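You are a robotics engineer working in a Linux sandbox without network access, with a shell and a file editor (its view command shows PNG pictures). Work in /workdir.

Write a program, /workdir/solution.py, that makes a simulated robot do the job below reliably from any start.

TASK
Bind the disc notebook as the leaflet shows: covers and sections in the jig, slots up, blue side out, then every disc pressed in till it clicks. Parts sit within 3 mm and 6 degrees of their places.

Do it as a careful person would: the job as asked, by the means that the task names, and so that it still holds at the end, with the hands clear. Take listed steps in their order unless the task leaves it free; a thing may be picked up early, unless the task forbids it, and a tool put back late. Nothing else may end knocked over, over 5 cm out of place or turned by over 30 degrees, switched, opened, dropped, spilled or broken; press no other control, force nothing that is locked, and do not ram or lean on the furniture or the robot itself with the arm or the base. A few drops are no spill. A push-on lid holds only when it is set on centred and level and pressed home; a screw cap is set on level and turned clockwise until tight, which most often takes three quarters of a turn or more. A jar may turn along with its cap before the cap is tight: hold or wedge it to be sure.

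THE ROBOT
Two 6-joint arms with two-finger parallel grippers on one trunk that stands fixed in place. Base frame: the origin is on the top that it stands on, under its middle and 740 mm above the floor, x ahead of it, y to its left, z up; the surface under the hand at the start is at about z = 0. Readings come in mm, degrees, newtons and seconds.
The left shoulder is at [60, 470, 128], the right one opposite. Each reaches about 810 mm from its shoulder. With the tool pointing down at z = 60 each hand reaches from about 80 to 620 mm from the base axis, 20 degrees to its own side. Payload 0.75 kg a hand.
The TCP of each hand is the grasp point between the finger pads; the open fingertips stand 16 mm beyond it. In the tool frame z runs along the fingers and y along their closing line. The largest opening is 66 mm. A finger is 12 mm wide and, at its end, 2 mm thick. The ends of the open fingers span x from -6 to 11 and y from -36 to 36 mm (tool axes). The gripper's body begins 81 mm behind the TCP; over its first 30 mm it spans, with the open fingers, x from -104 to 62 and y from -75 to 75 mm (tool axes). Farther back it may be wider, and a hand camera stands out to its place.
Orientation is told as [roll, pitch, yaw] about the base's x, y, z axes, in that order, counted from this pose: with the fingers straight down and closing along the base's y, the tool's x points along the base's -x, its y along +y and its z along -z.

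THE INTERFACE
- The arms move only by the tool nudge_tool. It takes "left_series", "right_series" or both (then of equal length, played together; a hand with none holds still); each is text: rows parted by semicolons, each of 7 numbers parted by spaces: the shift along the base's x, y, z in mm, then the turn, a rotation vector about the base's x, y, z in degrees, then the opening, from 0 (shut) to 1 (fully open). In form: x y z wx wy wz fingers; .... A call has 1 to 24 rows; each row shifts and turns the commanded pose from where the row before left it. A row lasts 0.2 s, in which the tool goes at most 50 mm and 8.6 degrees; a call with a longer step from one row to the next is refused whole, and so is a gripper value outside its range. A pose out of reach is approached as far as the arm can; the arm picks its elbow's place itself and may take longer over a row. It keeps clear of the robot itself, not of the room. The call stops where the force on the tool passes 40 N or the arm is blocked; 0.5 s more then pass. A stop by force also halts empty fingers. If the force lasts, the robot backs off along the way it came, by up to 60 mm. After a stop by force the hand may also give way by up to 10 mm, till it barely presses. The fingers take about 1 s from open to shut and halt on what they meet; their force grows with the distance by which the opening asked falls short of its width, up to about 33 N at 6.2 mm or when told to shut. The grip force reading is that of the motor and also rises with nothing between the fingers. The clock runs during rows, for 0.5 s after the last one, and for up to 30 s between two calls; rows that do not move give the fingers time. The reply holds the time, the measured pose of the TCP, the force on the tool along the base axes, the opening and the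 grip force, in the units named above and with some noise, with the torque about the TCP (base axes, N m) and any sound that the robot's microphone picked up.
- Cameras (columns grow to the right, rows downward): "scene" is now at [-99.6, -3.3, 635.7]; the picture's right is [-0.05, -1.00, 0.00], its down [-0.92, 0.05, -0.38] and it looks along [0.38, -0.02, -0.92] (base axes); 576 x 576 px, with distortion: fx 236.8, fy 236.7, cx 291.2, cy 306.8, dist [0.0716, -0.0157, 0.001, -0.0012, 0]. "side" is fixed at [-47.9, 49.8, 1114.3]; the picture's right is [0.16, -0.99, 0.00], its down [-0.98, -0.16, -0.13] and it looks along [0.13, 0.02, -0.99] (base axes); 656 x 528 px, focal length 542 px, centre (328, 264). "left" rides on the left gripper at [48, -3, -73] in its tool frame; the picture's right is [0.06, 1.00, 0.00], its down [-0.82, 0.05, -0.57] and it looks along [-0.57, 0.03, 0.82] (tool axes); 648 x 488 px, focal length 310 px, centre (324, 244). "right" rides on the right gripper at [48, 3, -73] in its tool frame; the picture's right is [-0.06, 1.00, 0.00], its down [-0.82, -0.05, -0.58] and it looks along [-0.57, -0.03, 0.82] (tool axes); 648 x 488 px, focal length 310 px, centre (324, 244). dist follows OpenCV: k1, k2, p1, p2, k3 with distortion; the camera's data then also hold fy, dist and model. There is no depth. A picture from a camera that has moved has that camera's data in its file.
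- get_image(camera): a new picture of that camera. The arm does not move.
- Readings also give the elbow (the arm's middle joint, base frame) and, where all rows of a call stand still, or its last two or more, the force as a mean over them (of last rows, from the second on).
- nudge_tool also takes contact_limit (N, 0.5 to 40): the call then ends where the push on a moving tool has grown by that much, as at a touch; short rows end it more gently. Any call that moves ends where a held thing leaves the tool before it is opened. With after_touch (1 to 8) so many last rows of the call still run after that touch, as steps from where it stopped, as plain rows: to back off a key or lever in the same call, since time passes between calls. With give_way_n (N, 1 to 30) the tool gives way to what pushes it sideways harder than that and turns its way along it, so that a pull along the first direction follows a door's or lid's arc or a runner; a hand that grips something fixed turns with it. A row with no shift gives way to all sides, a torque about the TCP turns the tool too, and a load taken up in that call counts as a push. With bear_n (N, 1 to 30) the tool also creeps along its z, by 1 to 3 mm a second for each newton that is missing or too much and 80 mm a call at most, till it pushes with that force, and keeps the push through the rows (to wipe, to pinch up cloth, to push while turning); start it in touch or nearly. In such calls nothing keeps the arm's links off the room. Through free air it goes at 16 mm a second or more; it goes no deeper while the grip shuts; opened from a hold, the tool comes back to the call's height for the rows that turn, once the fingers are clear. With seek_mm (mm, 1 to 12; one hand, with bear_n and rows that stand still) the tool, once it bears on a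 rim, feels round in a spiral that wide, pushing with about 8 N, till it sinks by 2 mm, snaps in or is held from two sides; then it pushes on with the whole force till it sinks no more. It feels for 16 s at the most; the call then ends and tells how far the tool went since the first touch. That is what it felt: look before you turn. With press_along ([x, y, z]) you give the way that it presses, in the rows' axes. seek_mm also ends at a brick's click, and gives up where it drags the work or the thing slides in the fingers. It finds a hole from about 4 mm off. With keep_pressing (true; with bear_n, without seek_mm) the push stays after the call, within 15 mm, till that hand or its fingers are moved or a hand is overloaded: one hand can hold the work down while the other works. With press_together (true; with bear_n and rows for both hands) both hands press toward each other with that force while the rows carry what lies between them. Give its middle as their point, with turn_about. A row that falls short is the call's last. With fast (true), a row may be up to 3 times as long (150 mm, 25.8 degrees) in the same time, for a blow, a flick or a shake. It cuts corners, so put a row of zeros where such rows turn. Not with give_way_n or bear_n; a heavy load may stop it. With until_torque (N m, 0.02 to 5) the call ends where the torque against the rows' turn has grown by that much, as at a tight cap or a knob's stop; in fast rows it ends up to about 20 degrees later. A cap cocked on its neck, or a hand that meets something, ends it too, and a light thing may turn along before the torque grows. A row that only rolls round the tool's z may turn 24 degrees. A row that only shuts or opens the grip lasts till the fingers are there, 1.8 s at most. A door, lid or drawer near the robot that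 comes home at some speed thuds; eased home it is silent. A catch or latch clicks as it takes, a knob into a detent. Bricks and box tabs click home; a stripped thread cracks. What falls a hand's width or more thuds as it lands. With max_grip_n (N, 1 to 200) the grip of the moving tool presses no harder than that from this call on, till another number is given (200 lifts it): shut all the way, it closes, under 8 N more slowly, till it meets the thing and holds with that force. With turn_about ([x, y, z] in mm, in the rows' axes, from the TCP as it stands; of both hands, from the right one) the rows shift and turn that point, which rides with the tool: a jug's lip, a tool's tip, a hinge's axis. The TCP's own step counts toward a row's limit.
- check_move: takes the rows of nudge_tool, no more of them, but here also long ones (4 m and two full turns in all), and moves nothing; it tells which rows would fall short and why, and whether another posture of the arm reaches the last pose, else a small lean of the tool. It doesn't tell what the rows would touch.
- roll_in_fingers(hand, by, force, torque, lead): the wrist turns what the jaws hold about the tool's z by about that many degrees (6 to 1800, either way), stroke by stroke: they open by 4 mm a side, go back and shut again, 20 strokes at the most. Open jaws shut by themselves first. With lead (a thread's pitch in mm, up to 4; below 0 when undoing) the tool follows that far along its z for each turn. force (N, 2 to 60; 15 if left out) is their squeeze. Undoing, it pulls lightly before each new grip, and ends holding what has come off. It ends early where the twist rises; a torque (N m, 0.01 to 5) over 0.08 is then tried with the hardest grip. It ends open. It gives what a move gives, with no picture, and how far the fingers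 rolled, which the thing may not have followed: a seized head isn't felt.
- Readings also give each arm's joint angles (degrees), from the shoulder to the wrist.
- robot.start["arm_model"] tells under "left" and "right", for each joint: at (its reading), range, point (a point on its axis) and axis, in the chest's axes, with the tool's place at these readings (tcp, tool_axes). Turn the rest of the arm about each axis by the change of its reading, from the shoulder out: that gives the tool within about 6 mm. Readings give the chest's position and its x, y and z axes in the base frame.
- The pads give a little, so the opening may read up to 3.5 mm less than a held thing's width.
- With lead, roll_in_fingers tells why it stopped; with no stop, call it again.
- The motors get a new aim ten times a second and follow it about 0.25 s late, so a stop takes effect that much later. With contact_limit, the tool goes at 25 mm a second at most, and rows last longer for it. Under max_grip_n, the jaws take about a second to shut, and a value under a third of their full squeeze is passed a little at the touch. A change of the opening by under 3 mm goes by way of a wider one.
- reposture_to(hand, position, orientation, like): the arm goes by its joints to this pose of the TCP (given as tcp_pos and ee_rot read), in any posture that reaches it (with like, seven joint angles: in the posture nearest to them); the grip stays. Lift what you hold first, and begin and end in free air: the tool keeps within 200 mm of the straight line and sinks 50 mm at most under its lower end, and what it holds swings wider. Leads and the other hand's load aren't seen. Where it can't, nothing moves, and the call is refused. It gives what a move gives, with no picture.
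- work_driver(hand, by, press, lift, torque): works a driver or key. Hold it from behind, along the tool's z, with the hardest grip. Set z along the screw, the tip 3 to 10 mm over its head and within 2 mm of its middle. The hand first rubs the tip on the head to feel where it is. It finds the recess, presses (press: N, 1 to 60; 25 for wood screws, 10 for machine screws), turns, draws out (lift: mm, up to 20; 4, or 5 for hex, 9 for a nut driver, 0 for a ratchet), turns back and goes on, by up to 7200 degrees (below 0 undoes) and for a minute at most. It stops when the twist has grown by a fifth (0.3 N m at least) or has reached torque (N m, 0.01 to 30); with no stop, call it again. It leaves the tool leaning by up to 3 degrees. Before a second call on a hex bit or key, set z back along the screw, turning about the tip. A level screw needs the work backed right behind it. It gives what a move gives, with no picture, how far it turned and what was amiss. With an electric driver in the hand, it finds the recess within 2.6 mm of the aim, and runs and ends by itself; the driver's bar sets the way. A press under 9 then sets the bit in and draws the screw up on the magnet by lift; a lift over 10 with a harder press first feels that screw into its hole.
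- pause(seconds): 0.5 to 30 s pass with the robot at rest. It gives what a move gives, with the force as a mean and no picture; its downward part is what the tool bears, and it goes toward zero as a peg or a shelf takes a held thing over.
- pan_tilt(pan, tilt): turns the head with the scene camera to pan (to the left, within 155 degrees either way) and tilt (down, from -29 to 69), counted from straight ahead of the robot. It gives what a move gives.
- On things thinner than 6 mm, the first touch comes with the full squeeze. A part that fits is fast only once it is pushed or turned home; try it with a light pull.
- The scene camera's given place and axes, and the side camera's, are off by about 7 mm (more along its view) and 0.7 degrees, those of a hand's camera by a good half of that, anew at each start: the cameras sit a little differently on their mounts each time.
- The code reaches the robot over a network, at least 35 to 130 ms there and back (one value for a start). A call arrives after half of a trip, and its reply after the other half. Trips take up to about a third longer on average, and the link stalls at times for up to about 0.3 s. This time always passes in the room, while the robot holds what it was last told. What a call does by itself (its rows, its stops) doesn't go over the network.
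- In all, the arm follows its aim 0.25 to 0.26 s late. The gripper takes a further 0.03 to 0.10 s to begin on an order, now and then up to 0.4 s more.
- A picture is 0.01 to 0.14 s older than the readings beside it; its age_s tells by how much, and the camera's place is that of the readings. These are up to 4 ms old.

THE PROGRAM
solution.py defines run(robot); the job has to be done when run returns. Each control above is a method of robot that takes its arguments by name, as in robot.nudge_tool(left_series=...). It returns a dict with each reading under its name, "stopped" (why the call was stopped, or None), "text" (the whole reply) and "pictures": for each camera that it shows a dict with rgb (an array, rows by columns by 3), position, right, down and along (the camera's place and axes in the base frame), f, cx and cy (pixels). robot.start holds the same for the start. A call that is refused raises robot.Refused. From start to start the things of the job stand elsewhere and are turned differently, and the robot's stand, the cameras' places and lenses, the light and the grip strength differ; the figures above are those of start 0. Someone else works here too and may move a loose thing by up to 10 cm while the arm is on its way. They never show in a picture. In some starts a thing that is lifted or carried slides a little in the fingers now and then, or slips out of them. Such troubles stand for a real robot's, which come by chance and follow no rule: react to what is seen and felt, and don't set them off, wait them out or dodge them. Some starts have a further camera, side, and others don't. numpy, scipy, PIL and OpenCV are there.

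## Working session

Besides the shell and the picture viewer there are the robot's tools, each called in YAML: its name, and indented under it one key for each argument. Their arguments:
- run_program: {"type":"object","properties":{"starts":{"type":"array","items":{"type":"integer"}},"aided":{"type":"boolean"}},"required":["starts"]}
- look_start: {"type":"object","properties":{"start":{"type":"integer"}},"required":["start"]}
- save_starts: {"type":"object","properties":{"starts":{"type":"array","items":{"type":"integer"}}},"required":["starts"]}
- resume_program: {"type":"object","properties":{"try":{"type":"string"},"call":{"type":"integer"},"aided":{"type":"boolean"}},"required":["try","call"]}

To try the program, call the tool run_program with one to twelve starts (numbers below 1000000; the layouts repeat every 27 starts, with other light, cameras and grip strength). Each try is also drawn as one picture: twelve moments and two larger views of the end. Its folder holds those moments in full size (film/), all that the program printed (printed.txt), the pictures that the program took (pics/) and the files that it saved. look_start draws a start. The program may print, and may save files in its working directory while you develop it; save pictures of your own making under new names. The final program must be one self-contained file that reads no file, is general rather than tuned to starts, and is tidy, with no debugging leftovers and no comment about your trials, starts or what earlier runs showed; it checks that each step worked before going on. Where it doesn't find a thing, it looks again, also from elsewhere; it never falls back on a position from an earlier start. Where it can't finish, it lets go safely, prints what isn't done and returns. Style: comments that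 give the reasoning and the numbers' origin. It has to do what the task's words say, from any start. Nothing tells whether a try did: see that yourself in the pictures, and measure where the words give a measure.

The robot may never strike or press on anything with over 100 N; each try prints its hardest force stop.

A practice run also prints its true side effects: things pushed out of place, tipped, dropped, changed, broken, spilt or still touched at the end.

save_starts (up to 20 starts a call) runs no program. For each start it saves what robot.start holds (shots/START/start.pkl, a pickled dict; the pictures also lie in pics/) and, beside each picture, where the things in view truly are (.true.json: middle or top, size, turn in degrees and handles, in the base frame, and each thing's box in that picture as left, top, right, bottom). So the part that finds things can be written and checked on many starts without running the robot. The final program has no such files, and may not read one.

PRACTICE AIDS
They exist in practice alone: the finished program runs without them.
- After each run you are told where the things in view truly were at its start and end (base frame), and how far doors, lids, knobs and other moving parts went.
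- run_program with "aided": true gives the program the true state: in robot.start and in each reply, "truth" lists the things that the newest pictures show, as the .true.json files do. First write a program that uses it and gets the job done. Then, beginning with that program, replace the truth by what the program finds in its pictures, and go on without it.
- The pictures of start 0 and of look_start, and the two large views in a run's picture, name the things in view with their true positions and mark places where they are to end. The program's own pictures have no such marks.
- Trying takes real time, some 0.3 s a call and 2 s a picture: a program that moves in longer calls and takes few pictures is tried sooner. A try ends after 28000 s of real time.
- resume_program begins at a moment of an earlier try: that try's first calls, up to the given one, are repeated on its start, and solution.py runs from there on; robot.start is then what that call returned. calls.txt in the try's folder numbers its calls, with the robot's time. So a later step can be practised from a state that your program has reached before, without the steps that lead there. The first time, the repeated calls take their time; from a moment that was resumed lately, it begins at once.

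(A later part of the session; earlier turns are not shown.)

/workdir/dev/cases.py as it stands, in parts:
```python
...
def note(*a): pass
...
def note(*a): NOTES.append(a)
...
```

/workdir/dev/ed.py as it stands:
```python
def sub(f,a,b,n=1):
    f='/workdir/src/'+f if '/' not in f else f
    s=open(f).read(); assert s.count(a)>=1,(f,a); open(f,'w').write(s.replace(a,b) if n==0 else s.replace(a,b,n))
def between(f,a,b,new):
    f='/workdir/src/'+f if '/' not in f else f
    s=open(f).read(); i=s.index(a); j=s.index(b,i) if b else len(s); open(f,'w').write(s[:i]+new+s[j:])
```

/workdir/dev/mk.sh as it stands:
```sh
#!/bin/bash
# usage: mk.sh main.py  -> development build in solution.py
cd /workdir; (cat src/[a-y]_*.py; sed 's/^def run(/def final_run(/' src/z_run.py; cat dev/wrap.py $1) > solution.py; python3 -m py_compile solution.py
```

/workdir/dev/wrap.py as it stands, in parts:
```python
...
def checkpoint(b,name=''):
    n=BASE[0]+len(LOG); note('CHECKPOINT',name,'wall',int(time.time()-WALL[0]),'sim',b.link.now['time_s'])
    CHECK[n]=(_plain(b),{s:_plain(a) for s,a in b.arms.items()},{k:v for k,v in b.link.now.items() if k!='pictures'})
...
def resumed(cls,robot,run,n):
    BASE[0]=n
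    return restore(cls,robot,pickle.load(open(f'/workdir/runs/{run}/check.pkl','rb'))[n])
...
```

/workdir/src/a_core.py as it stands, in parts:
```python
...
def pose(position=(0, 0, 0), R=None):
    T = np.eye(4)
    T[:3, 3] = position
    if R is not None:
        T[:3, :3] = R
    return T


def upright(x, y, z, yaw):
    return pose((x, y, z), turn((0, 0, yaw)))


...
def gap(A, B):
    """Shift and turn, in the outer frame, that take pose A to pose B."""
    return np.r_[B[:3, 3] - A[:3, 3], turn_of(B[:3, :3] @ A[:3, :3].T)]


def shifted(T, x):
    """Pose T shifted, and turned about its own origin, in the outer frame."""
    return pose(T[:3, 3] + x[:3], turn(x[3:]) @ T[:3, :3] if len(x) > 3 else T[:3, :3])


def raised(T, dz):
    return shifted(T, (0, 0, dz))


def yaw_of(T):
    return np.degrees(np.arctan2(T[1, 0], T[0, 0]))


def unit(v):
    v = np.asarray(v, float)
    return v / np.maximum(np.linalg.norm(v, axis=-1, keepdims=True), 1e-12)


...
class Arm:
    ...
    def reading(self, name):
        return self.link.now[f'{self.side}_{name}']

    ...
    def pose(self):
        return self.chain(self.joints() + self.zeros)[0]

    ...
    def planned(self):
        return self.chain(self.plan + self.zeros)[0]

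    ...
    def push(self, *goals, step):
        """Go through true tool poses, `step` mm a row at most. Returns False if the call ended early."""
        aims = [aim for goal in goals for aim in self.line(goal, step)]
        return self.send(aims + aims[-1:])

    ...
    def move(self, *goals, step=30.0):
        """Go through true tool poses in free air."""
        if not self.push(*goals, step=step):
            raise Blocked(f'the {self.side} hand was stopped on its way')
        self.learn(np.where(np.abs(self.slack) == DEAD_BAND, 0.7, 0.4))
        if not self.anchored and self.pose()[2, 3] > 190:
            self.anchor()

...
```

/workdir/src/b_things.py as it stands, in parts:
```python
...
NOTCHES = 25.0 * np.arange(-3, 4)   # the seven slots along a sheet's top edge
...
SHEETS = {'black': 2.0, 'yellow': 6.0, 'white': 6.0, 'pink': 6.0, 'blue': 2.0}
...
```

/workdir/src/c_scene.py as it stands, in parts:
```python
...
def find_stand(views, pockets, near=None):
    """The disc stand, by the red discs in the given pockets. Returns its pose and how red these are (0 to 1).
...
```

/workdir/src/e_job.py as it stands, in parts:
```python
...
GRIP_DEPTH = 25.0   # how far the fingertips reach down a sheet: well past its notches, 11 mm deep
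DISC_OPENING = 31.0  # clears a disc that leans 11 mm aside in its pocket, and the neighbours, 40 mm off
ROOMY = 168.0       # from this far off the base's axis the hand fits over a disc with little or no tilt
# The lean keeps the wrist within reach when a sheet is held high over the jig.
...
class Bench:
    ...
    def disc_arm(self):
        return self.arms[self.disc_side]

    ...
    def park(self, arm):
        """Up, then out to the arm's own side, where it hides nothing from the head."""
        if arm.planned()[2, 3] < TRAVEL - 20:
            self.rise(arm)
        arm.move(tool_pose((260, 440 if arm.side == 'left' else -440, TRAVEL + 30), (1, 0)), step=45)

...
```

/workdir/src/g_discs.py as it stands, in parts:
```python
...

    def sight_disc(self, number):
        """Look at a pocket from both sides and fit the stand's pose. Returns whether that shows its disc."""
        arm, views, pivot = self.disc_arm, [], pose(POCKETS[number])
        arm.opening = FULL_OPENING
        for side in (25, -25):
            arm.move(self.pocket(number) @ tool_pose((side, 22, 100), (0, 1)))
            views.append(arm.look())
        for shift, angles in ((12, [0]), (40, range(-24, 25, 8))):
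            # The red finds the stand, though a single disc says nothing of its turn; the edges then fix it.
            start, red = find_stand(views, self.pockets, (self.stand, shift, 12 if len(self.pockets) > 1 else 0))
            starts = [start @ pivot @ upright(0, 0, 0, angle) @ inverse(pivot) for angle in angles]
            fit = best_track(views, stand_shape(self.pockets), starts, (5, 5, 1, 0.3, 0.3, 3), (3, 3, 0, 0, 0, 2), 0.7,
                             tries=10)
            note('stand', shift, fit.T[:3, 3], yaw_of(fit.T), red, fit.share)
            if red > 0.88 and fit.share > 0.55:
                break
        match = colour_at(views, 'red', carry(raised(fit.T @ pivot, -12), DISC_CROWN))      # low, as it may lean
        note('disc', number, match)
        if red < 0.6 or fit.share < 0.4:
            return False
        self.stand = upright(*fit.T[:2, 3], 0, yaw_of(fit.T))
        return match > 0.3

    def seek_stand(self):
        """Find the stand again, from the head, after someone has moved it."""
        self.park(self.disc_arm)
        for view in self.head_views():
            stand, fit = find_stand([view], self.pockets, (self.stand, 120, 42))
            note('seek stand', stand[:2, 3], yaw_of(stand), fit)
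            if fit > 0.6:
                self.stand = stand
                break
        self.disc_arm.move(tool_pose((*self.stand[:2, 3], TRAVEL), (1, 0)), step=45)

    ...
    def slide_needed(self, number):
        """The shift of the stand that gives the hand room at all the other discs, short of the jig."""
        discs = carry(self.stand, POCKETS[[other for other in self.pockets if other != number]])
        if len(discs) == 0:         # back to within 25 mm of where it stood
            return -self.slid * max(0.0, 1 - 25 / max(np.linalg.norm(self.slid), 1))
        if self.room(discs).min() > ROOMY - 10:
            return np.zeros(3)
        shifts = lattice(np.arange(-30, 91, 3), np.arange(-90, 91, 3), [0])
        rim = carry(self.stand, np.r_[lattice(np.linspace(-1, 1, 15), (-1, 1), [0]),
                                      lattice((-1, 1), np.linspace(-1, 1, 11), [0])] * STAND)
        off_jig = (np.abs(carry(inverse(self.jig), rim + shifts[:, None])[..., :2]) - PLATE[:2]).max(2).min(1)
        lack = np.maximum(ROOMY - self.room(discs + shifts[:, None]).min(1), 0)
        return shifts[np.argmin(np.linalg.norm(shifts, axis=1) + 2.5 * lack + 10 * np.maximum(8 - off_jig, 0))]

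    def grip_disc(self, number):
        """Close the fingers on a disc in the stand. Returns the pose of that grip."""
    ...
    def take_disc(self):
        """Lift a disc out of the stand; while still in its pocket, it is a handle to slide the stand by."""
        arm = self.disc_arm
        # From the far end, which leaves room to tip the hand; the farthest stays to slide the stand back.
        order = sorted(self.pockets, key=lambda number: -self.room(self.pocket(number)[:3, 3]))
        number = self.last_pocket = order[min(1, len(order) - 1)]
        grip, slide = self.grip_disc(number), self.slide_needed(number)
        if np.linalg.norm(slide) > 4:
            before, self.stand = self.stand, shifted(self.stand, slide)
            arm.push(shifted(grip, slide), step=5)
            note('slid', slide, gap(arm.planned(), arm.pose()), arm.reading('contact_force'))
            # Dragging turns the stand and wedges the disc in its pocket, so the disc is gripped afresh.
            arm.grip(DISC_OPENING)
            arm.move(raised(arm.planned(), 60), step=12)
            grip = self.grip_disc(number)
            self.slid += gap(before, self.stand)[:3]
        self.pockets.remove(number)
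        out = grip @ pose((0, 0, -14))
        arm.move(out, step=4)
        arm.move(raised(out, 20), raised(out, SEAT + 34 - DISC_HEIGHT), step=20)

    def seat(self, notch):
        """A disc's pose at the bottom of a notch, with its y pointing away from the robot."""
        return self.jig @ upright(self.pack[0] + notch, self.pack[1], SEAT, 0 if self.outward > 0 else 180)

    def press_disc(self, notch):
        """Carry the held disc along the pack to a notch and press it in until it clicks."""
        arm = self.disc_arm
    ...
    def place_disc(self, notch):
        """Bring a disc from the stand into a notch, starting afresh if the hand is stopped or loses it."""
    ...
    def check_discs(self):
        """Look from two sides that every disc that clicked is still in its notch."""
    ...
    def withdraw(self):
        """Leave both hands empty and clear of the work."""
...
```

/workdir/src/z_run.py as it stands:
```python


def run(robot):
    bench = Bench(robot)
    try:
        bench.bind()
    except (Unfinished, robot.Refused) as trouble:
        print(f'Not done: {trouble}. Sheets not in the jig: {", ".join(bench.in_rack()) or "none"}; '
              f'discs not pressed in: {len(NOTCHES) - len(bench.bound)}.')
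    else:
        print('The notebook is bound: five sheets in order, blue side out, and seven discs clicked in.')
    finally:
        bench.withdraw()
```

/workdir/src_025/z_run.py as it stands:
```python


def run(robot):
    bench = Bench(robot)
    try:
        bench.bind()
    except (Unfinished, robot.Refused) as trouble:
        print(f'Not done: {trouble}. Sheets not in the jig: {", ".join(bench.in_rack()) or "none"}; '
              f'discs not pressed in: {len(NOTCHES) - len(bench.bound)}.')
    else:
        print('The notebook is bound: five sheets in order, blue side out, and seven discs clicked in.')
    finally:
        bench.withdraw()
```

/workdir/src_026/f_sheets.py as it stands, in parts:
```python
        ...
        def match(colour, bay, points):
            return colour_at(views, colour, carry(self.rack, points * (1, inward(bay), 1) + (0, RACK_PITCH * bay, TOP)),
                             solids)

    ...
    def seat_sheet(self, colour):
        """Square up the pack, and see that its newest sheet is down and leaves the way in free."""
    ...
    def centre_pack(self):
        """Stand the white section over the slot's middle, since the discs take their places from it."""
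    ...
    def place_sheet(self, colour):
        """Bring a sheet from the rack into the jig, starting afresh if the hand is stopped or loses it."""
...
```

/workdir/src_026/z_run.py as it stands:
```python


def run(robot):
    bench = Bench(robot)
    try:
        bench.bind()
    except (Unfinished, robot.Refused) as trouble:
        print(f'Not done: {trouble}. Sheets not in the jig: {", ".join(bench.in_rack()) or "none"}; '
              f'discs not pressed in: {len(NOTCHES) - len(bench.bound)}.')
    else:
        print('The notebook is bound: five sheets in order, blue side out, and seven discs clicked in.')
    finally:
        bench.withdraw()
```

```bash
cd /workdir && python3 - <<'E'
exec(open('dev/ed.py').read())
sub('g_discs.py','''    def sight_disc(self, number):''','''    def stand_is_at(self, T):
        """Take over a new pose of the stand. Small shifts are the hand's doing, and a jump is someone else's."""
        shift, self.stand = gap(self.stand, T)[:3], T
        if np.linalg.norm(shift) < 15:
            self.slid += shift

    def sight_disc(self, number):''')
sub('g_discs.py','self.stand = upright(*fit.T[:2, 3], 0, yaw_of(fit.T))','self.stand_is_at(upright(*fit.T[:2, 3], 0, yaw_of(fit.T)))')
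sub('g_discs.py','''                self.stand = stand
                break''','''                self.stand_is_at(stand)
                break''')
sub('g_discs.py','''        if len(discs) == 0:         # back to within 25 mm of where it stood
            return -self.slid * max(0.0, 1 - 25 / max(np.linalg.norm(self.slid), 1))
''','''        if len(discs) == 0:         # back to 12 mm short of where it stood, which may be against the base
            return 12 * unit(self.slid) - self.slid if np.linalg.norm(self.slid) > 25 else np.zeros(3)
''')
between('g_discs.py','        grip, slide = self.grip_disc','        self.pockets.remove(number)','''        grip = self.grip_disc(number)
        for _ in range(2):
            slide = self.slide_needed(number)
            if np.linalg.norm(slide) < 5:
                break
            self.stand, self.slid = shifted(self.stand, slide), self.slid + slide
            arm.push(shifted(grip, slide), step=5)
            note('slid', slide, self.slid, gap(arm.planned(), arm.pose()), arm.reading('contact_force'))
            # Dragging turns the stand and wedges the disc in its pocket, so the disc is gripped afresh.
            arm.grip(DISC_OPENING)
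            arm.move(raised(arm.planned(), 60), step=12)
            grip = self.grip_disc(number)
''')
sub('g_discs.py','''            stand, fit = find_stand([view], self.pockets, (self.stand, 120, 42))''','''            stand, fit = find_stand([view], self.pockets, (self.stand, 120, 42 if len(self.pockets) > 1 else 0))''')
sub('e_job.py','''DISC_OPENING = 31.0  # clears a disc that leans 11 mm aside in its pocket, and the neighbours, 40 mm off
''','''DISC_OPENING = 31   # clears a disc that leans 11 mm aside in its pocket, and the neighbours, 40 mm off
''')
E
sed -n 1,150p src/g_discs.py; grep CHECK runs/029_start4027/notes.txt
```

```text
    # ----------------------------------------------------------------- discs

    def pocket(self, number):
        """A disc's pose in the stand, turned so that its y points away from the robot."""
        T = self.stand @ pose(POCKETS[number])
        return T if T[0, 1] > 0 else T @ upright(0, 0, 0, 180)

    def stand_is_at(self, T):
        """Take over a new pose of the stand. Small shifts are the hand's doing, and a jump is someone else's."""
        shift, self.stand = gap(self.stand, T)[:3], T
        if np.linalg.norm(shift) < 15:
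            self.slid += shift

    def sight_disc(self, number):
        """Look at a pocket from both sides and fit the stand's pose. Returns whether that shows its disc."""
        arm, views, pivot = self.disc_arm, [], pose(POCKETS[number])
        arm.opening = FULL_OPENING
        for side in (25, -25):
            arm.move(self.pocket(number) @ tool_pose((side, 22, 100), (0, 1)))
            views.append(arm.look())
        for shift, angles in ((12, [0]), (40, range(-24, 25, 8))):
            # The red finds the stand, though a single disc says nothing of its turn; the edges then fix it.
            start, red = find_stand(views, self.pockets, (self.stand, shift, 12 if len(self.pockets) > 1 else 0))
            starts = [start @ pivot @ upright(0, 0, 0, angle) @ inverse(pivot) for angle in angles]
            fit = best_track(views, stand_shape(self.pockets), starts, (5, 5, 1, 0.3, 0.3, 3), (3, 3, 0, 0, 0, 2), 0.7,
                             tries=10)
            note('stand', shift, fit.T[:3, 3], yaw_of(fit.T), red, fit.share)
            if red > 0.88 and fit.share > 0.55:
                break
        match = colour_at(views, 'red', carry(raised(fit.T @ pivot, -12), DISC_CROWN))      # low, as it may lean
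        note('disc', number, match)
        if red < 0.6 or fit.share < 0.4:
            return False
        self.stand_is_at(upright(*fit.T[:2, 3], 0, yaw_of(fit.T)))
        return match > 0.3

    def seek_stand(self):
        """Find the stand again, from the head, after someone has moved it."""
        self.park(self.disc_arm)
        for view in self.head_views():
            stand, fit = find_stand([view], self.pockets, (self.stand, 120, 42 if len(self.pockets) > 1 else 0))
            note('seek stand', stand[:2, 3], yaw_of(stand), fit)
            if fit > 0.6:
                self.stand_is_at(stand)
                break
        self.disc_arm.move(tool_pose((*self.stand[:2, 3], TRAVEL), (1, 0)), step=45)

    def room(self, places):
        """How far things stand from the axis of the disc arm's base."""
        return np.linalg.norm(places[..., :2] - self.disc_arm.points[0, :2], axis=-1)

    def grip_for(self, disc):
        """The most upright grip on a disc in the stand that keeps the hand off the arm's base, or None.

        Leaning about the disc's axis is free; sideways, its pocket lets it tip by about 20 degrees.
        """
        arm = self.disc_arm
        away = unit((disc[:3, 3] - arm.points[0]) * (1, 1, 0))
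        along, across, _ = away @ disc[:3, :3]
        pivot = pose((0, 0, FRAME_TOP - 2 - DISC_HEIGHT))
        for angle in (0, 7, 12, 16, 20):
            grip = disc @ pivot @ pose(R=turn((0, angle * np.sign(along), 0))) @ inverse(pivot)
            grip = grip @ disc_grip(np.clip(-3 * angle * across, -30, 30))
            if arm.clears(shifted(grip, 4 * (-away - (0, 0, 1)))):
                note('grip angle', angle, self.room(disc[:3, 3]))
                return grip
        return None

    def hover_over_disc(self, number):
        """Bring the open fingers just above a disc in the stand. Returns the pose in which to grip it."""
        arm = self.disc_arm
        for _ in range(5):
            if not self.sight_disc(number):
                self.seek_stand()
                continue
            # The grip lines up with the pocket, since a disc held askew in it would lift the stand.
            grip = self.grip_for(self.pocket(number))
            if grip is None:
                raise Unfinished("a disc stands too near the arm's base")
            arm.opening = DISC_OPENING + 12 * abs(grip[2, 1])       # a little more for a tipped hand
            arm.move(raised(grip, 55))
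            arm.settle(raised(grip, 28), 1.0)
            # One last look, in case the stand has been moved meanwhile.
            fit = track([arm.look()], stand_shape(self.pockets), self.stand, (1.5, 1.5, 2, 0.5, 0.5, 0.7))
            note('last look', gap(self.stand, fit.T), fit.share)
            if fit.share > 0.58:
                return grip
            arm.move(raised(grip, 80))
        raise Unfinished('a disc was not found')

    def slide_needed(self, number):
        """The shift of the stand that gives the hand room at all the other discs, short of the jig."""
        discs = carry(self.stand, POCKETS[[other for other in self.pockets if other != number]])
        if len(discs) == 0:         # back to 12 mm short of where it stood, which may be against the base
            return 12 * unit(self.slid) - self.slid if np.linalg.norm(self.slid) > 25 else np.zeros(3)
        if self.room(discs).min() > ROOMY - 10:
            return np.zeros(3)
        shifts = lattice(np.arange(-30, 91, 3), np.arange(-90, 91, 3), [0])
        rim = carry(self.stand, np.r_[lattice(np.linspace(-1, 1, 15), (-1, 1), [0]),
                                      lattice((-1, 1), np.linspace(-1, 1, 11), [0])] * STAND)
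        off_jig = (np.abs(carry(inverse(self.jig), rim + shifts[:, None])[..., :2]) - PLATE[:2]).max(2).min(1)
        lack = np.maximum(ROOMY - self.room(discs + shifts[:, None]).min(1), 0)
        return shifts[np.argmin(np.linalg.norm(shifts, axis=1) + 2.5 * lack + 10 * np.maximum(8 - off_jig, 0))]

    def grip_disc(self, number):
        """Close the fingers on a disc in the stand. Returns the pose of that grip."""
        arm = self.disc_arm
        for _ in range(3):
            grip = self.hover_over_disc(number)
            if arm.lower(grip, step=8) and arm.take(DISC_THICKNESS):
                note('taken', gap(grip, arm.pose()), arm.held_width)
                self.source = grip, 45
                return grip
            note('missed', arm.reading('opening'))
            arm.grip(DISC_OPENING)
            arm.move(raised(grip, 80))
        raise Unfinished('a disc could not be gripped')

    def take_disc(self):
        """Lift a disc out of the stand; while still in its pocket, it is a handle to slide the stand by."""
        arm = self.disc_arm
        # From the far end, which leaves room to tip the hand; the farthest stays to slide the stand back.
        order = sorted(self.pockets, key=lambda number: -self.room(self.pocket(number)[:3, 3]))
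        number = self.last_pocket = order[min(1, len(order) - 1)]
        grip = self.grip_disc(number)
        for _ in range(2):
            slide = self.slide_needed(number)
            if np.linalg.norm(slide) < 5:
                break
            self.stand, self.slid = shifted(self.stand, slide), self.slid + slide
            arm.push(shifted(grip, slide), step=5)
            note('slid', slide, self.slid, gap(arm.planned(), arm.pose()), arm.reading('contact_force'))
            # Dragging turns the stand and wedges the disc in its pocket, so the disc is gripped afresh.
            arm.grip(DISC_OPENING)
            arm.move(raised(arm.planned(), 60), step=12)
            grip = self.grip_disc(number)
        self.pockets.remove(number)
        out = grip @ pose((0, 0, -14))
        arm.move(out, step=4)
        arm.move(raised(out, 20), raised(out, SEAT + 34 - DISC_HEIGHT), step=20)

    def seat(self, notch):
        """A disc's pose at the bottom of a notch, with its y pointing away from the robot."""
        return self.jig @ upright(self.pack[0] + notch, self.pack[1], SEAT, 0 if self.outward > 0 else 180)

    def press_disc(self, notch):
        """Carry the held disc along the pack to a notch and press it in until it clicks."""
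        arm = self.disc_arm
        # The far notches are in reach only with the wrist drawn back toward the robot.
[49] CHECKPOINT calibrated wall 99 sim 69.1
[55] CHECKPOINT posted wall 120 sim 80.2
[84] CHECKPOINT black wall 180 sim 128.7
[121] CHECKPOINT yellow wall 252 sim 197.3
[164] CHECKPOINT white wall 330 sim 278.1
[205] CHECKPOINT pink wall 405 sim 354.7
[249] CHECKPOINT blue wall 492 sim 440.4
[253] CHECKPOINT centred wall 499 sim 448.6
[295] CHECKPOINT disc 1 wall 568 sim 522.0
[320] CHECKPOINT disc 2 wall 610 sim 566.5
[343] CHECKPOINT disc 3 wall 651 sim 606.0
[367] CHECKPOINT disc 4 wall 697 sim 649.0
[393] CHECKPOINT disc 5 wall 746 sim 694.8
[418] CHECKPOINT disc 6 wall 795 sim 738.9
[459] CHECKPOINT disc 7 wall 862 sim 803.7
```

```bash
cd /workdir && cat > dev/m5.py <<'E'
def main(robot):
    b=resumed(Bench,robot,'029_start4027',55)
    try:
        for colour,(x,y,a) in zip(SHEETS,((70,60,10),(0,45,0),(-30,-25,-6),(20,90,0),(-70,65,15))):
            b.rack=b.rack@upright(x,y,0,a); note('MOVED',x,y,a)
            b.place_sheet(colour); b.seat_sheet(colour); checkpoint(b,colour)
        b.centre_pack(); b.park(b.sheet_arm); checkpoint(b,'centred')
        b.disc_arm.move(raised(b.disc_arm.planned(), 70))
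        for notch,(x,y,a) in zip(NOTCHES[::-1],((40,80,0),(60,60,12),(40,0,0),(-20,-30,0),(80,0,0),(10,-80,-15),(50,60,20))):
            b.stand=b.stand@upright(x,y,0,a); note('MOVED',x,y,a)
            b.place_disc(notch); checkpoint(b,'disc')
        b.check_discs(); print('done')
    finally: b.withdraw()
E
dev/mk.sh dev/m5.py
```

```text
(no output)
```

resume_program:
  try: "029_start4027"
  call: 55

```text
start 4027: the program ran to its end; ended at 937 s after 477 calls; force stops 0; side effects: none; picture: runs/030_start4027/film.png
truly, at the start (base frame, mm): black back cover middle [77.0, 164.0, 62.0], turned -58.0 degrees; yellow leaf section middle [116.0, 189.0, 62.0], turned -58.0 degrees; white leaf section middle [193.0, 236.0, 62.0], turned -58.0 degrees; pink leaf section middle [40.0, 141.0, 62.0], turned -58.0 degrees; blue front cover middle [156.0, 213.0, 62.0], turned -58.0 degrees; binding disc middle [134.0, -246.0, 32.0], turned -99.0 degrees; binding disc middle [128.0, -286.0, 32.0], turned -99.0 degrees; binding disc middle [122.0, -325.0, 32.0], turned -99.0 degrees; binding disc middle [117.0, -365.0, 32.0], turned -99.0 degrees; binding disc middle [201.0, -276.0, 32.0], turned -99.0 degrees; binding disc middle [195.0, -316.0, 32.0], turned -99.0 degrees; binding disc middle [189.0, -355.0, 32.0], turned -99.0 degrees; pen pot middle [560.0, 470.0, 49.0], turned -90.0 degrees; disc stand middle [159.0, -310.0, 11.0], turned -99.0 degrees; disc notebook leaflet middle [455.0, -97.0, 133.0], turned -84.0 degrees; left clip middle [540.0, -453.0, 64.0], turned to -0.0 degrees (shut 0.0, open 100.0)
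truly, at the end (base frame, mm): black back cover middle [217.0, -50.0, 62.0], turned -90.0 degrees; yellow leaf section middle [210.0, -49.0, 62.0], turned -90.0 degrees; white leaf section middle [204.0, -50.0, 62.0], turned -90.0 degrees; pink leaf section middle [198.0, -49.0, 62.0], turned -90.0 degrees; blue front cover middle [194.0, -49.0, 62.0], turned -90.0 degrees; binding disc middle [204.0, -25.0, 120.0], turned -90.0 degrees; binding disc middle [204.0, -50.0, 120.0], turned -90.0 degrees; binding disc middle [204.0, -75.0, 120.0], turned -90.0 degrees; binding disc middle [204.0, -100.0, 120.0], turned -90.0 degrees; binding disc middle [204.0, -125.0, 120.0], turned -90.0 degrees; binding disc middle [204.0, 25.0, 120.0], turned -91.0 degrees; binding disc middle [204.0, 0.0, 120.0], turned -90.0 degrees; disc stand middle [179.0, -291.0, 11.0], turned -96.0 degrees; left clip middle [540.0, -453.0, 64.0], turned to -0.0 degrees (shut 0.0, open 100.0); box lid middle [560.0, -550.0, 78.0], turned -78.0 degrees; pen pot middle [560.0, 470.0, 49.0], turned -90.0 degrees
truly, parts that move: left clip turns from 0 (shut) to 100 (open) degrees: -0 at the start, -0 to -0 on the way, -0 at the end
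done
```

```bash
cd /workdir && grep -v "in hand\|lowered\|pinch\|over \|press \|held \|TEXT heard: snap\|taken" runs/030_start4027/notes.txt
```

```text
[55] MOVED 70 60 10
[59] rack [120.72 188.94  -0.72] 121.54 0.72
[59] black [-0.39  2.35 -0.19 -1.56  0.16  0.29] 0.59 0.81
[62] last look [ 1.69 -0.10 -0.47  0.10 -0.14 -0.01] 0.78
[84] seated -5.28 110.1 0.88 True
[84] CHECKPOINT black wall 112 sim 130.1
[84] MOVED 0 45 0
[88] rack [121.40 188.25  -0.96] 121.53 0.79
[88] yellow [ 0.10  0.28  0.29  0.08 -0.08 -0.04] 0.95 1.0
[92] last look [ 0.63  0.45 -0.75  0.35 -0.13 -0.01] 0.76
[123] seated 2.14 110.67 0.75 True
[123] CHECKPOINT yellow wall 179 sim 202.8
[123] MOVED -30 -25 -6
[127] rack [124.62 178.58  -2.15] 121.63 0.42
[130] seek rack [110.40 183.26] 121.53 0.88
[135] rack [120.61 188.78  -0.38] 121.63 0.75
[135] white [-0.44  0.39  0.72 -0.10 -0.07 -0.03] 0.84 1.0
[139] last look [ 1.16  0.23 -0.10  0.39 -0.11 -0.08] 0.81
[179] seated 1.67 111.79 0.71 True
[179] CHECKPOINT white wall 272 sim 309.6
[179] MOVED 20 90 0
[183] rack [ 38.89 151.13  -0.75] 121.56 0.21
[186] seek rack [107.00 188.01] 122.23 0.89
[191] rack [120.66 188.51  -0.32] 121.6 0.84
[191] pink [-0.60 -0.37  0.97 -0.22 -0.03  0.01] 0.95 1.0
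[194] last look [ 1.30  0.52 -0.59  0.01 -0.06 -0.04] 0.83
[226] seated 1.51 112.83 0.76 True
[226] CHECKPOINT pink wall 365 sim 397.0
[226] MOVED -70 65 15
[230] rack [121.58 188.85  -0.65] 121.52 0.67
[230] blue [ 1.43  1.07  1.02 -0.09 -0.06 -0.01] 0.96 0.85
[234] last look [-0.14  0.05 -0.70  0.19 -0.08  0.16] 0.78
[269] seated 1.01 112.04 0.91 True
[269] CHECKPOINT blue wall 450 sim 479.5
[271] pack 0.7 0.94
[273] CHECKPOINT centred wall 456 sim 487.4
[274] MOVED 40 80 0
[278] stand 12 [ 204.46 -354.79   -0.29] -87.14 0.0 0.05
[278] stand 40 [ 178.46 -329.85   -0.04] -88.06 0.0 0.15
[278] disc 5 0.0
[281] seek stand [ 145.40 -307.06] -98.4 1.0
[286] stand 12 [ 164.10 -310.33   -0.77] -98.84 0.96 0.65
[286] disc 5 1.0
[287] grip angle 0 207.25
[291] last look [ 0.04 -1.60 -1.11  0.07  0.05 -0.13] 0.92
[295] slid [36.00 33.00  0.00] [36.00 33.00  0.00] [-1.47  0.09  0.23 -0.18  0.01  0.21] [-5.4, -3.5, -0.3]
[301] stand 12 [ 198.29 -276.98   -0.09] -96.04 0.98 0.78
[301] disc 5 1.0
[302] grip angle 0 256.32
[307] last look [ 0.20 -1.76 -0.42  0.04  0.02 -0.09] 0.86
[322] CHECKPOINT disc wall 531 sim 570.2
[322] MOVED 60 60 12
[326] stand 12 [ 232.51 -353.95   -0.17] -68.41 0.0 0.05
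[326] stand 40 [ 204.80 -383.66    0.00] -87.57 0.0 0.18
[326] disc 6 0.0
[329] seek stand [ 177.24 -270.96] -96.04 0.99
[334] stand 12 [ 198.61 -275.40    0.08] -95.63 0.99 0.72
[334] disc 6 1.0
[335] grip angle 0 227.03
[339] last look [ 0.02 -1.00 -0.03  0.34  0.18 -0.05] 0.92
[357] CHECKPOINT disc wall 590 sim 632.2
[357] MOVED 40 0 0
[361] stand 12 [ 195.54 -311.42   -1.53] -95.5 0.57 0.41
[361] stand 40 [ 198.95 -276.42   -1.40] -95.51 0.97 0.7
[361] disc 0 1.0
[362] grip angle 0 279.05
[365] last look [ 0.71 -2.19 -1.03 -0.05 -0.33 -0.14] 0.81
[382] CHECKPOINT disc wall 632 sim 677.3
[382] MOVED -20 -30 0
[386] stand 12 [ 199.69 -271.66   -1.58] -95.8 0.76 0.55
[386] stand 40 [ 199.16 -276.43   -1.65] -95.86 0.95 0.78
[386] disc 1 1.0
[387] grip angle 0 241.56
[391] last look [ 0.48 -1.06 -1.03 -0.19 -0.16 -0.11] 0.91
[408] CHECKPOINT disc wall 678 sim 724.4
[408] MOVED 80 0 0
[412] stand 12 [ 209.47 -353.89    0.53] -101.0 0.0 0.13
[412] stand 40 [ 195.31 -314.07    1.42] -96.11 0.44 0.37
[412] disc 2 1.0
[415] seek stand [ 177.79 -269.61] -93.06 0.99
[420] stand 12 [ 199.19 -274.94   -1.45] -95.98 0.97 0.71
[420] disc 2 1.0
[421] grip angle 0 205.85
[425] last look [ 0.59 -1.48 -1.10  0.17 -0.12 -0.19] 0.9
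[442] CHECKPOINT disc wall 729 sim 782.7
[442] MOVED 10 -80 -15
[446] stand 12 [ 103.28 -266.94    0.24] -123.62 0.0 0.1
[446] stand 40 [ 100.69 -293.06    0.30] -145.97 0.0 0.11
[446] disc 3 0.0
[449] seek stand [ 179.48 -267.55] -96.78 0.97
[454] stand 12 [ 199.29 -273.69   -1.04] -96.63 0.97 0.65
[454] disc 3 1.0
[456] grip angle 7 171.1
[461] last look [ 0.38 -1.07 -0.76  0.19 -0.02  0.01] 0.93
[479] CHECKPOINT disc wall 786 sim 846.4
[479] MOVED 50 60 20
[483] stand 12 [ 244.51 -350.25   -0.00] -75.12 0.0 0.05
[483] stand 40 [ 198.64 -271.54   -0.87] -96.54 0.99 0.64
[483] disc 4 1.0
[484] grip angle 0 293.96
[488] last look [ 0.40 -2.43 -0.46 -0.00  0.10 -0.08] 0.86
[492] slid [-25.59 -24.97   0.00] [8.59 8.38 0.00] [ 3.55  2.37  5.14  1.03 -0.74  0.19] [5.5, 4.1, 2.4]
[498] stand 12 [ 183.67 -291.68   -0.45] -96.89 0.98 0.68
[498] disc 4 1.0
[499] grip angle 0 268.81
[507] last look [ 0.77 -1.45 -0.87 -0.15  0.02 -0.19] 0.9
[525] CHECKPOINT disc wall 864 sim 926.4
[529] check [0.99 1.00 0.99 0.99 1.00 1.00 1.00]
```

```bash
cd /workdir && python3 - <<'E'
exec(open('dev/ed.py').read())
sub('g_discs.py','''        """Take over a new pose of the stand. Small shifts are the hand's doing, and a jump is someone else's."""
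        shift, self.stand = gap(self.stand, T)[:3], T
        if np.linalg.norm(shift) < 15:
''','''        """Take over a new pose of the stand. After a slide, small shifts count toward it; a jump is someone else's."""
        shift, self.stand = gap(self.stand, T)[:3], T
        if self.slid.any() and np.linalg.norm(shift) < 15:
''')
import glob,re,numpy as np
def col(pat,idx,runs='02[69]'):
    v=[]
    for f in glob.glob(f'runs/{runs}_*/notes.txt'):
        for l in open(f):
            l=l.split('] ',1)[-1]
            if re.match(pat,l):
                try: v.append(float(l.split()[idx]))
                except: pass
    v=np.sort(v); print(pat,len(v),v[:8],np.median(v))
col(r'rack ',-1); col(r'(black|blue) \[',-2); col(r'(yellow|white|pink) \[',-2); col(r'(black|blue|yellow|white|pink) \[',-1)
col(r'last look',-1,'029'); col('stand',-1,'029'); col('stand',-2,'029'); col('seated',-2); col('in hand',-1); col('post',-1); col('sight',-1); col('mount',-1); col(r'held .*pack',-1); col('pack',-1)
E
grep -h "survey\|front" runs/029_*/notes.txt | cut -c1-170; grep -h check runs/029_*/notes.txt
```

```text
rack  145 [0.53 0.61 0.62 0.62 0.63 0.65 0.67 0.68] 0.8
(black|blue) \[ 48 [0.63 0.63 0.66 0.69 0.7  0.7  0.71 0.71] 0.79
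(yellow|white|pink) \[ 73 [0.71 0.78 0.79 0.8  0.8  0.81 0.81 0.81] 0.9
(black|blue|yellow|white|pink) \[ 121 [0.7  0.71 0.73 0.73 0.8  0.81 0.81 0.82] 1.0
last look 162 [0.65 0.69 0.71 0.72 0.76 0.77 0.77 0.77] 0.885
stand 101 [0.64 0.64 0.65 0.65 0.69 0.7  0.7  0.7 ] 0.86
stand 101 [0.91 0.92 0.93 0.94 0.94 0.95 0.95 0.95] 0.97
seated 121 [0.71 0.71 0.71 0.72 0.72 0.72 0.72 0.73] 0.82
in hand 240 [0.64 0.72 0.73 0.74 0.74 0.74 0.74 0.74] 0.93
post 24 [0.6  0.62 0.67 0.67 0.68 0.68 0.7  0.71] 0.755
sight 369 [0.64 0.65 0.66 0.66 0.68 0.69 0.69 0.69] 0.85
mount 48 [0.82 0.83 0.85 0.87 0.87 0.88 0.95 0.98] 1.0
held .*pack 169 [0.43 0.99 1.01 1.01 1.01 1.01 1.02 1.02] 1.11
pack 24 [0.78 0.82 0.84 0.89 0.89 0.9  0.91 0.92] 0.955
[6] survey [1.3182488679885864, 1.5180967396236196, 1.2454651083265031] {'black': 1, 'yellow': 0, 'white': -2, 'pink': 2, 'blue': -1}
[52] front 1 0.5 {'black': 1, 'yellow': 0, 'white': -2, 'pink': 2, 'blue': -1} [0.06 0.33 0.00 1.41 0.73 0.00 0.00 2.00 0.68 0.00 1.55 0.03 0.00 0.00 0.00 0.00 0.00 0.00 
[7] survey [1.3416244983673096, 1.5558321968236775, 1.2471633298056466] {'black': 1, 'yellow': 0, 'white': -2, 'pink': 2, 'blue': -1}
[53] front 1 0.84 {'black': 1, 'yellow': 0, 'white': -2, 'pink': 2, 'blue': -1} [0.07 0.02 0.00 1.05 0.41 0.00 0.00 2.00 0.22 0.00 1.61 0.02 0.00 0.00 0.00 0.00 0.00 0.00
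[6] survey [1.2797778844833374, 1.6285678753273747, 1.2445998191833496] {'black': 1, 'yellow': 0, 'white': -2, 'pink': 2, 'blue': -1}
[52] front 1 0.44 {'black': 1, 'yellow': 0, 'white': -2, 'pink': 2, 'blue': -1} [0.00 0.42 0.00 1.25 0.18 0.00 0.00 1.99 0.33 0.00 1.99 0.10 0.00 0.00 0.00 0.00 0.00 0.00
[6] survey [1.1727547645568848, 1.356588630691873, 1.2377937350954327] {'black': 1, 'yellow': 0, 'white': -2, 'pink': 2, 'blue': -1}
[52] front 1 0.49 {'black': 1, 'yellow': 0, 'white': -2, 'pink': 2, 'blue': -1} [0.00 0.30 0.00 1.21 0.33 0.00 0.00 1.95 0.48 0.00 1.80 0.07 0.00 0.00 0.00 0.00 0.00 0.00
[6] survey [1.3760255575180054, 1.5077601637154456, 1.2461549895150321] {'black': 1, 'yellow': 0, 'white': -2, 'pink': 2, 'blue': -1}
[52] front 1 0.73 {'black': 1, 'yellow': 0, 'white': -2, 'pink': 2, 'blue': -1} [0.01 0.14 0.00 0.89 0.53 0.00 0.00 1.99 0.73 0.00 1.83 0.05 0.00 0.00 0.00 0.00 0.00 0.00
[6] survey [1.2953784465789795, 0.945235878930251, 1.2481399944850375] {'black': -1, 'yellow': 0, 'white': 2, 'pink': -2, 'blue': 1}
[8] survey [1.347732424736023, 0.9899466160211828, 1.2439110449382236] {'black': -1, 'yellow': 0, 'white': 2, 'pink': -2, 'blue': 1}
[10] survey [1.3111162185668945, 0.9943479908055929, 1.2498170988900321] {'black': -1, 'yellow': 0, 'white': 2, 'pink': -2, 'blue': 1}
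[12] survey [1.322889804840088, 0.9712619966592044, 1.2486930404390606] {'black': -1, 'yellow': 0, 'white': 2, 'pink': -2, 'blue': 1}
[14] survey [1.332699179649353, 1.0609919627424298, 1.244262031146458] {'black': -1, 'yellow': 0, 'white': 2, 'pink': -2, 'blue': 1}
[60] front 1 0.52 {'black': 1, 'yellow': 0, 'white': -2, 'pink': 2, 'blue': -1} [0.00 0.25 0.00 1.43 0.45 0.00 0.00 1.99 0.40 0.00 1.80 0.04 0.00 0.00 0.00 0.00 0.00 0.00
[6] survey [1.2956441640853882, 1.3771945370042549, 1.2477081162588937] {'black': 1, 'yellow': 0, 'white': -2, 'pink': 2, 'blue': -1}
[52] front 1 0.43 {'black': 1, 'yellow': 0, 'white': -2, 'pink': 2, 'blue': -1} [0.01 0.33 0.00 1.51 0.14 0.00 0.00 1.99 0.11 0.00 1.74 0.12 0.00 0.00 0.00 0.00 0.00 0.00
[6] survey [1.2469429969787598, 1.5023043075044247, 1.244753088269915] {'black': 1, 'yellow': 0, 'white': -2, 'pink': 2, 'blue': -1}
[52] front 1 0.4 {'black': 1, 'yellow': 0, 'white': -2, 'pink': 2, 'blue': -1} [0.00 0.44 0.00 1.56 0.08 0.00 0.00 1.90 0.30 0.00 1.91 0.08 0.00 0.00 0.00 0.00 0.00 0.00 
[5] survey [1.2933967113494873, 1.5497445780964314, 1.2434108768190655] {'black': 1, 'yellow': 0, 'white': -2, 'pink': 2, 'blue': -1}
[51] front 1 0.46 {'black': 1, 'yellow': 0, 'white': -2, 'pink': 2, 'blue': -1} [0.01 0.39 0.00 1.11 0.49 0.00 0.00 1.97 0.63 0.00 1.87 0.03 0.00 0.00 0.00 0.00 0.07 0.00
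[6] survey [1.3945207595825195, 1.5974839688569376, 1.2433288778577531] {'black': 1, 'yellow': 0, 'white': -2, 'pink': 2, 'blue': -1}
[52] front 1 0.69 {'black': 1, 'yellow': 0, 'white': -2, 'pink': 2, 'blue': -1} [0.00 0.11 0.00 0.98 0.20 0.00 0.00 1.98 0.10 0.00 1.97 0.07 0.00 0.00 0.00 0.00 0.01 0.00
[5] survey [1.2089757919311523, 1.3835091054667732, 1.2387865781784058] {'black': 1, 'yellow': 0, 'white': -2, 'pink': 2, 'blue': -1}
[51] front 1 0.75 {'black': 1, 'yellow': 0, 'white': -2, 'pink': 2, 'blue': -1} [0.00 0.14 0.00 0.94 0.27 0.00 0.00 2.00 0.42 0.00 1.87 0.04 0.00 0.00 0.00 0.00 0.00 0.00
[6] survey [1.2401878833770752, 1.249445787396028, 1.2485118423189434] {'black': 1, 'yellow': 0, 'white': -2, 'pink': 2, 'blue': -1}
[52] front 1 0.48 {'black': 1, 'yellow': 0, 'white': -2, 'pink': 2, 'blue': -1} [0.00 0.23 0.00 1.28 0.11 0.00 0.00 2.00 0.33 0.00 1.90 0.14 0.00 0.00 0.00 0.00 0.01 0.00
[485] check [1.00 1.00 1.00 1.00 1.00 1.00 1.00]
[463] check [1.00 1.00 1.00 1.00 1.00 1.00 1.00]
[437] check [0.97 1.00 0.98 0.99 0.96 0.93 0.93]
[467] check [0.97 0.98 0.98 0.97 0.95 0.99 0.99]
[446] check [0.98 1.00 0.99 1.00 1.00 1.00 1.00]
[487] check [1.00 1.00 1.00 1.00 1.00 1.00 1.00]
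[465] check [1.00 1.00 1.00 1.00 1.00 1.00 1.00]
[465] check [0.97 0.99 0.99 0.97 0.98 0.97 0.98]
[457] check [0.99 0.99 0.98 0.99 1.00 1.00 1.00]
[417] check [0.97 0.98 0.99 0.98 0.97 0.97 0.97]
[446] check [0.98 0.99 0.99 1.00 1.00 1.00 1.00]
[506] check [1.00 1.00 1.00 1.00 1.00 1.00 1.00]
```

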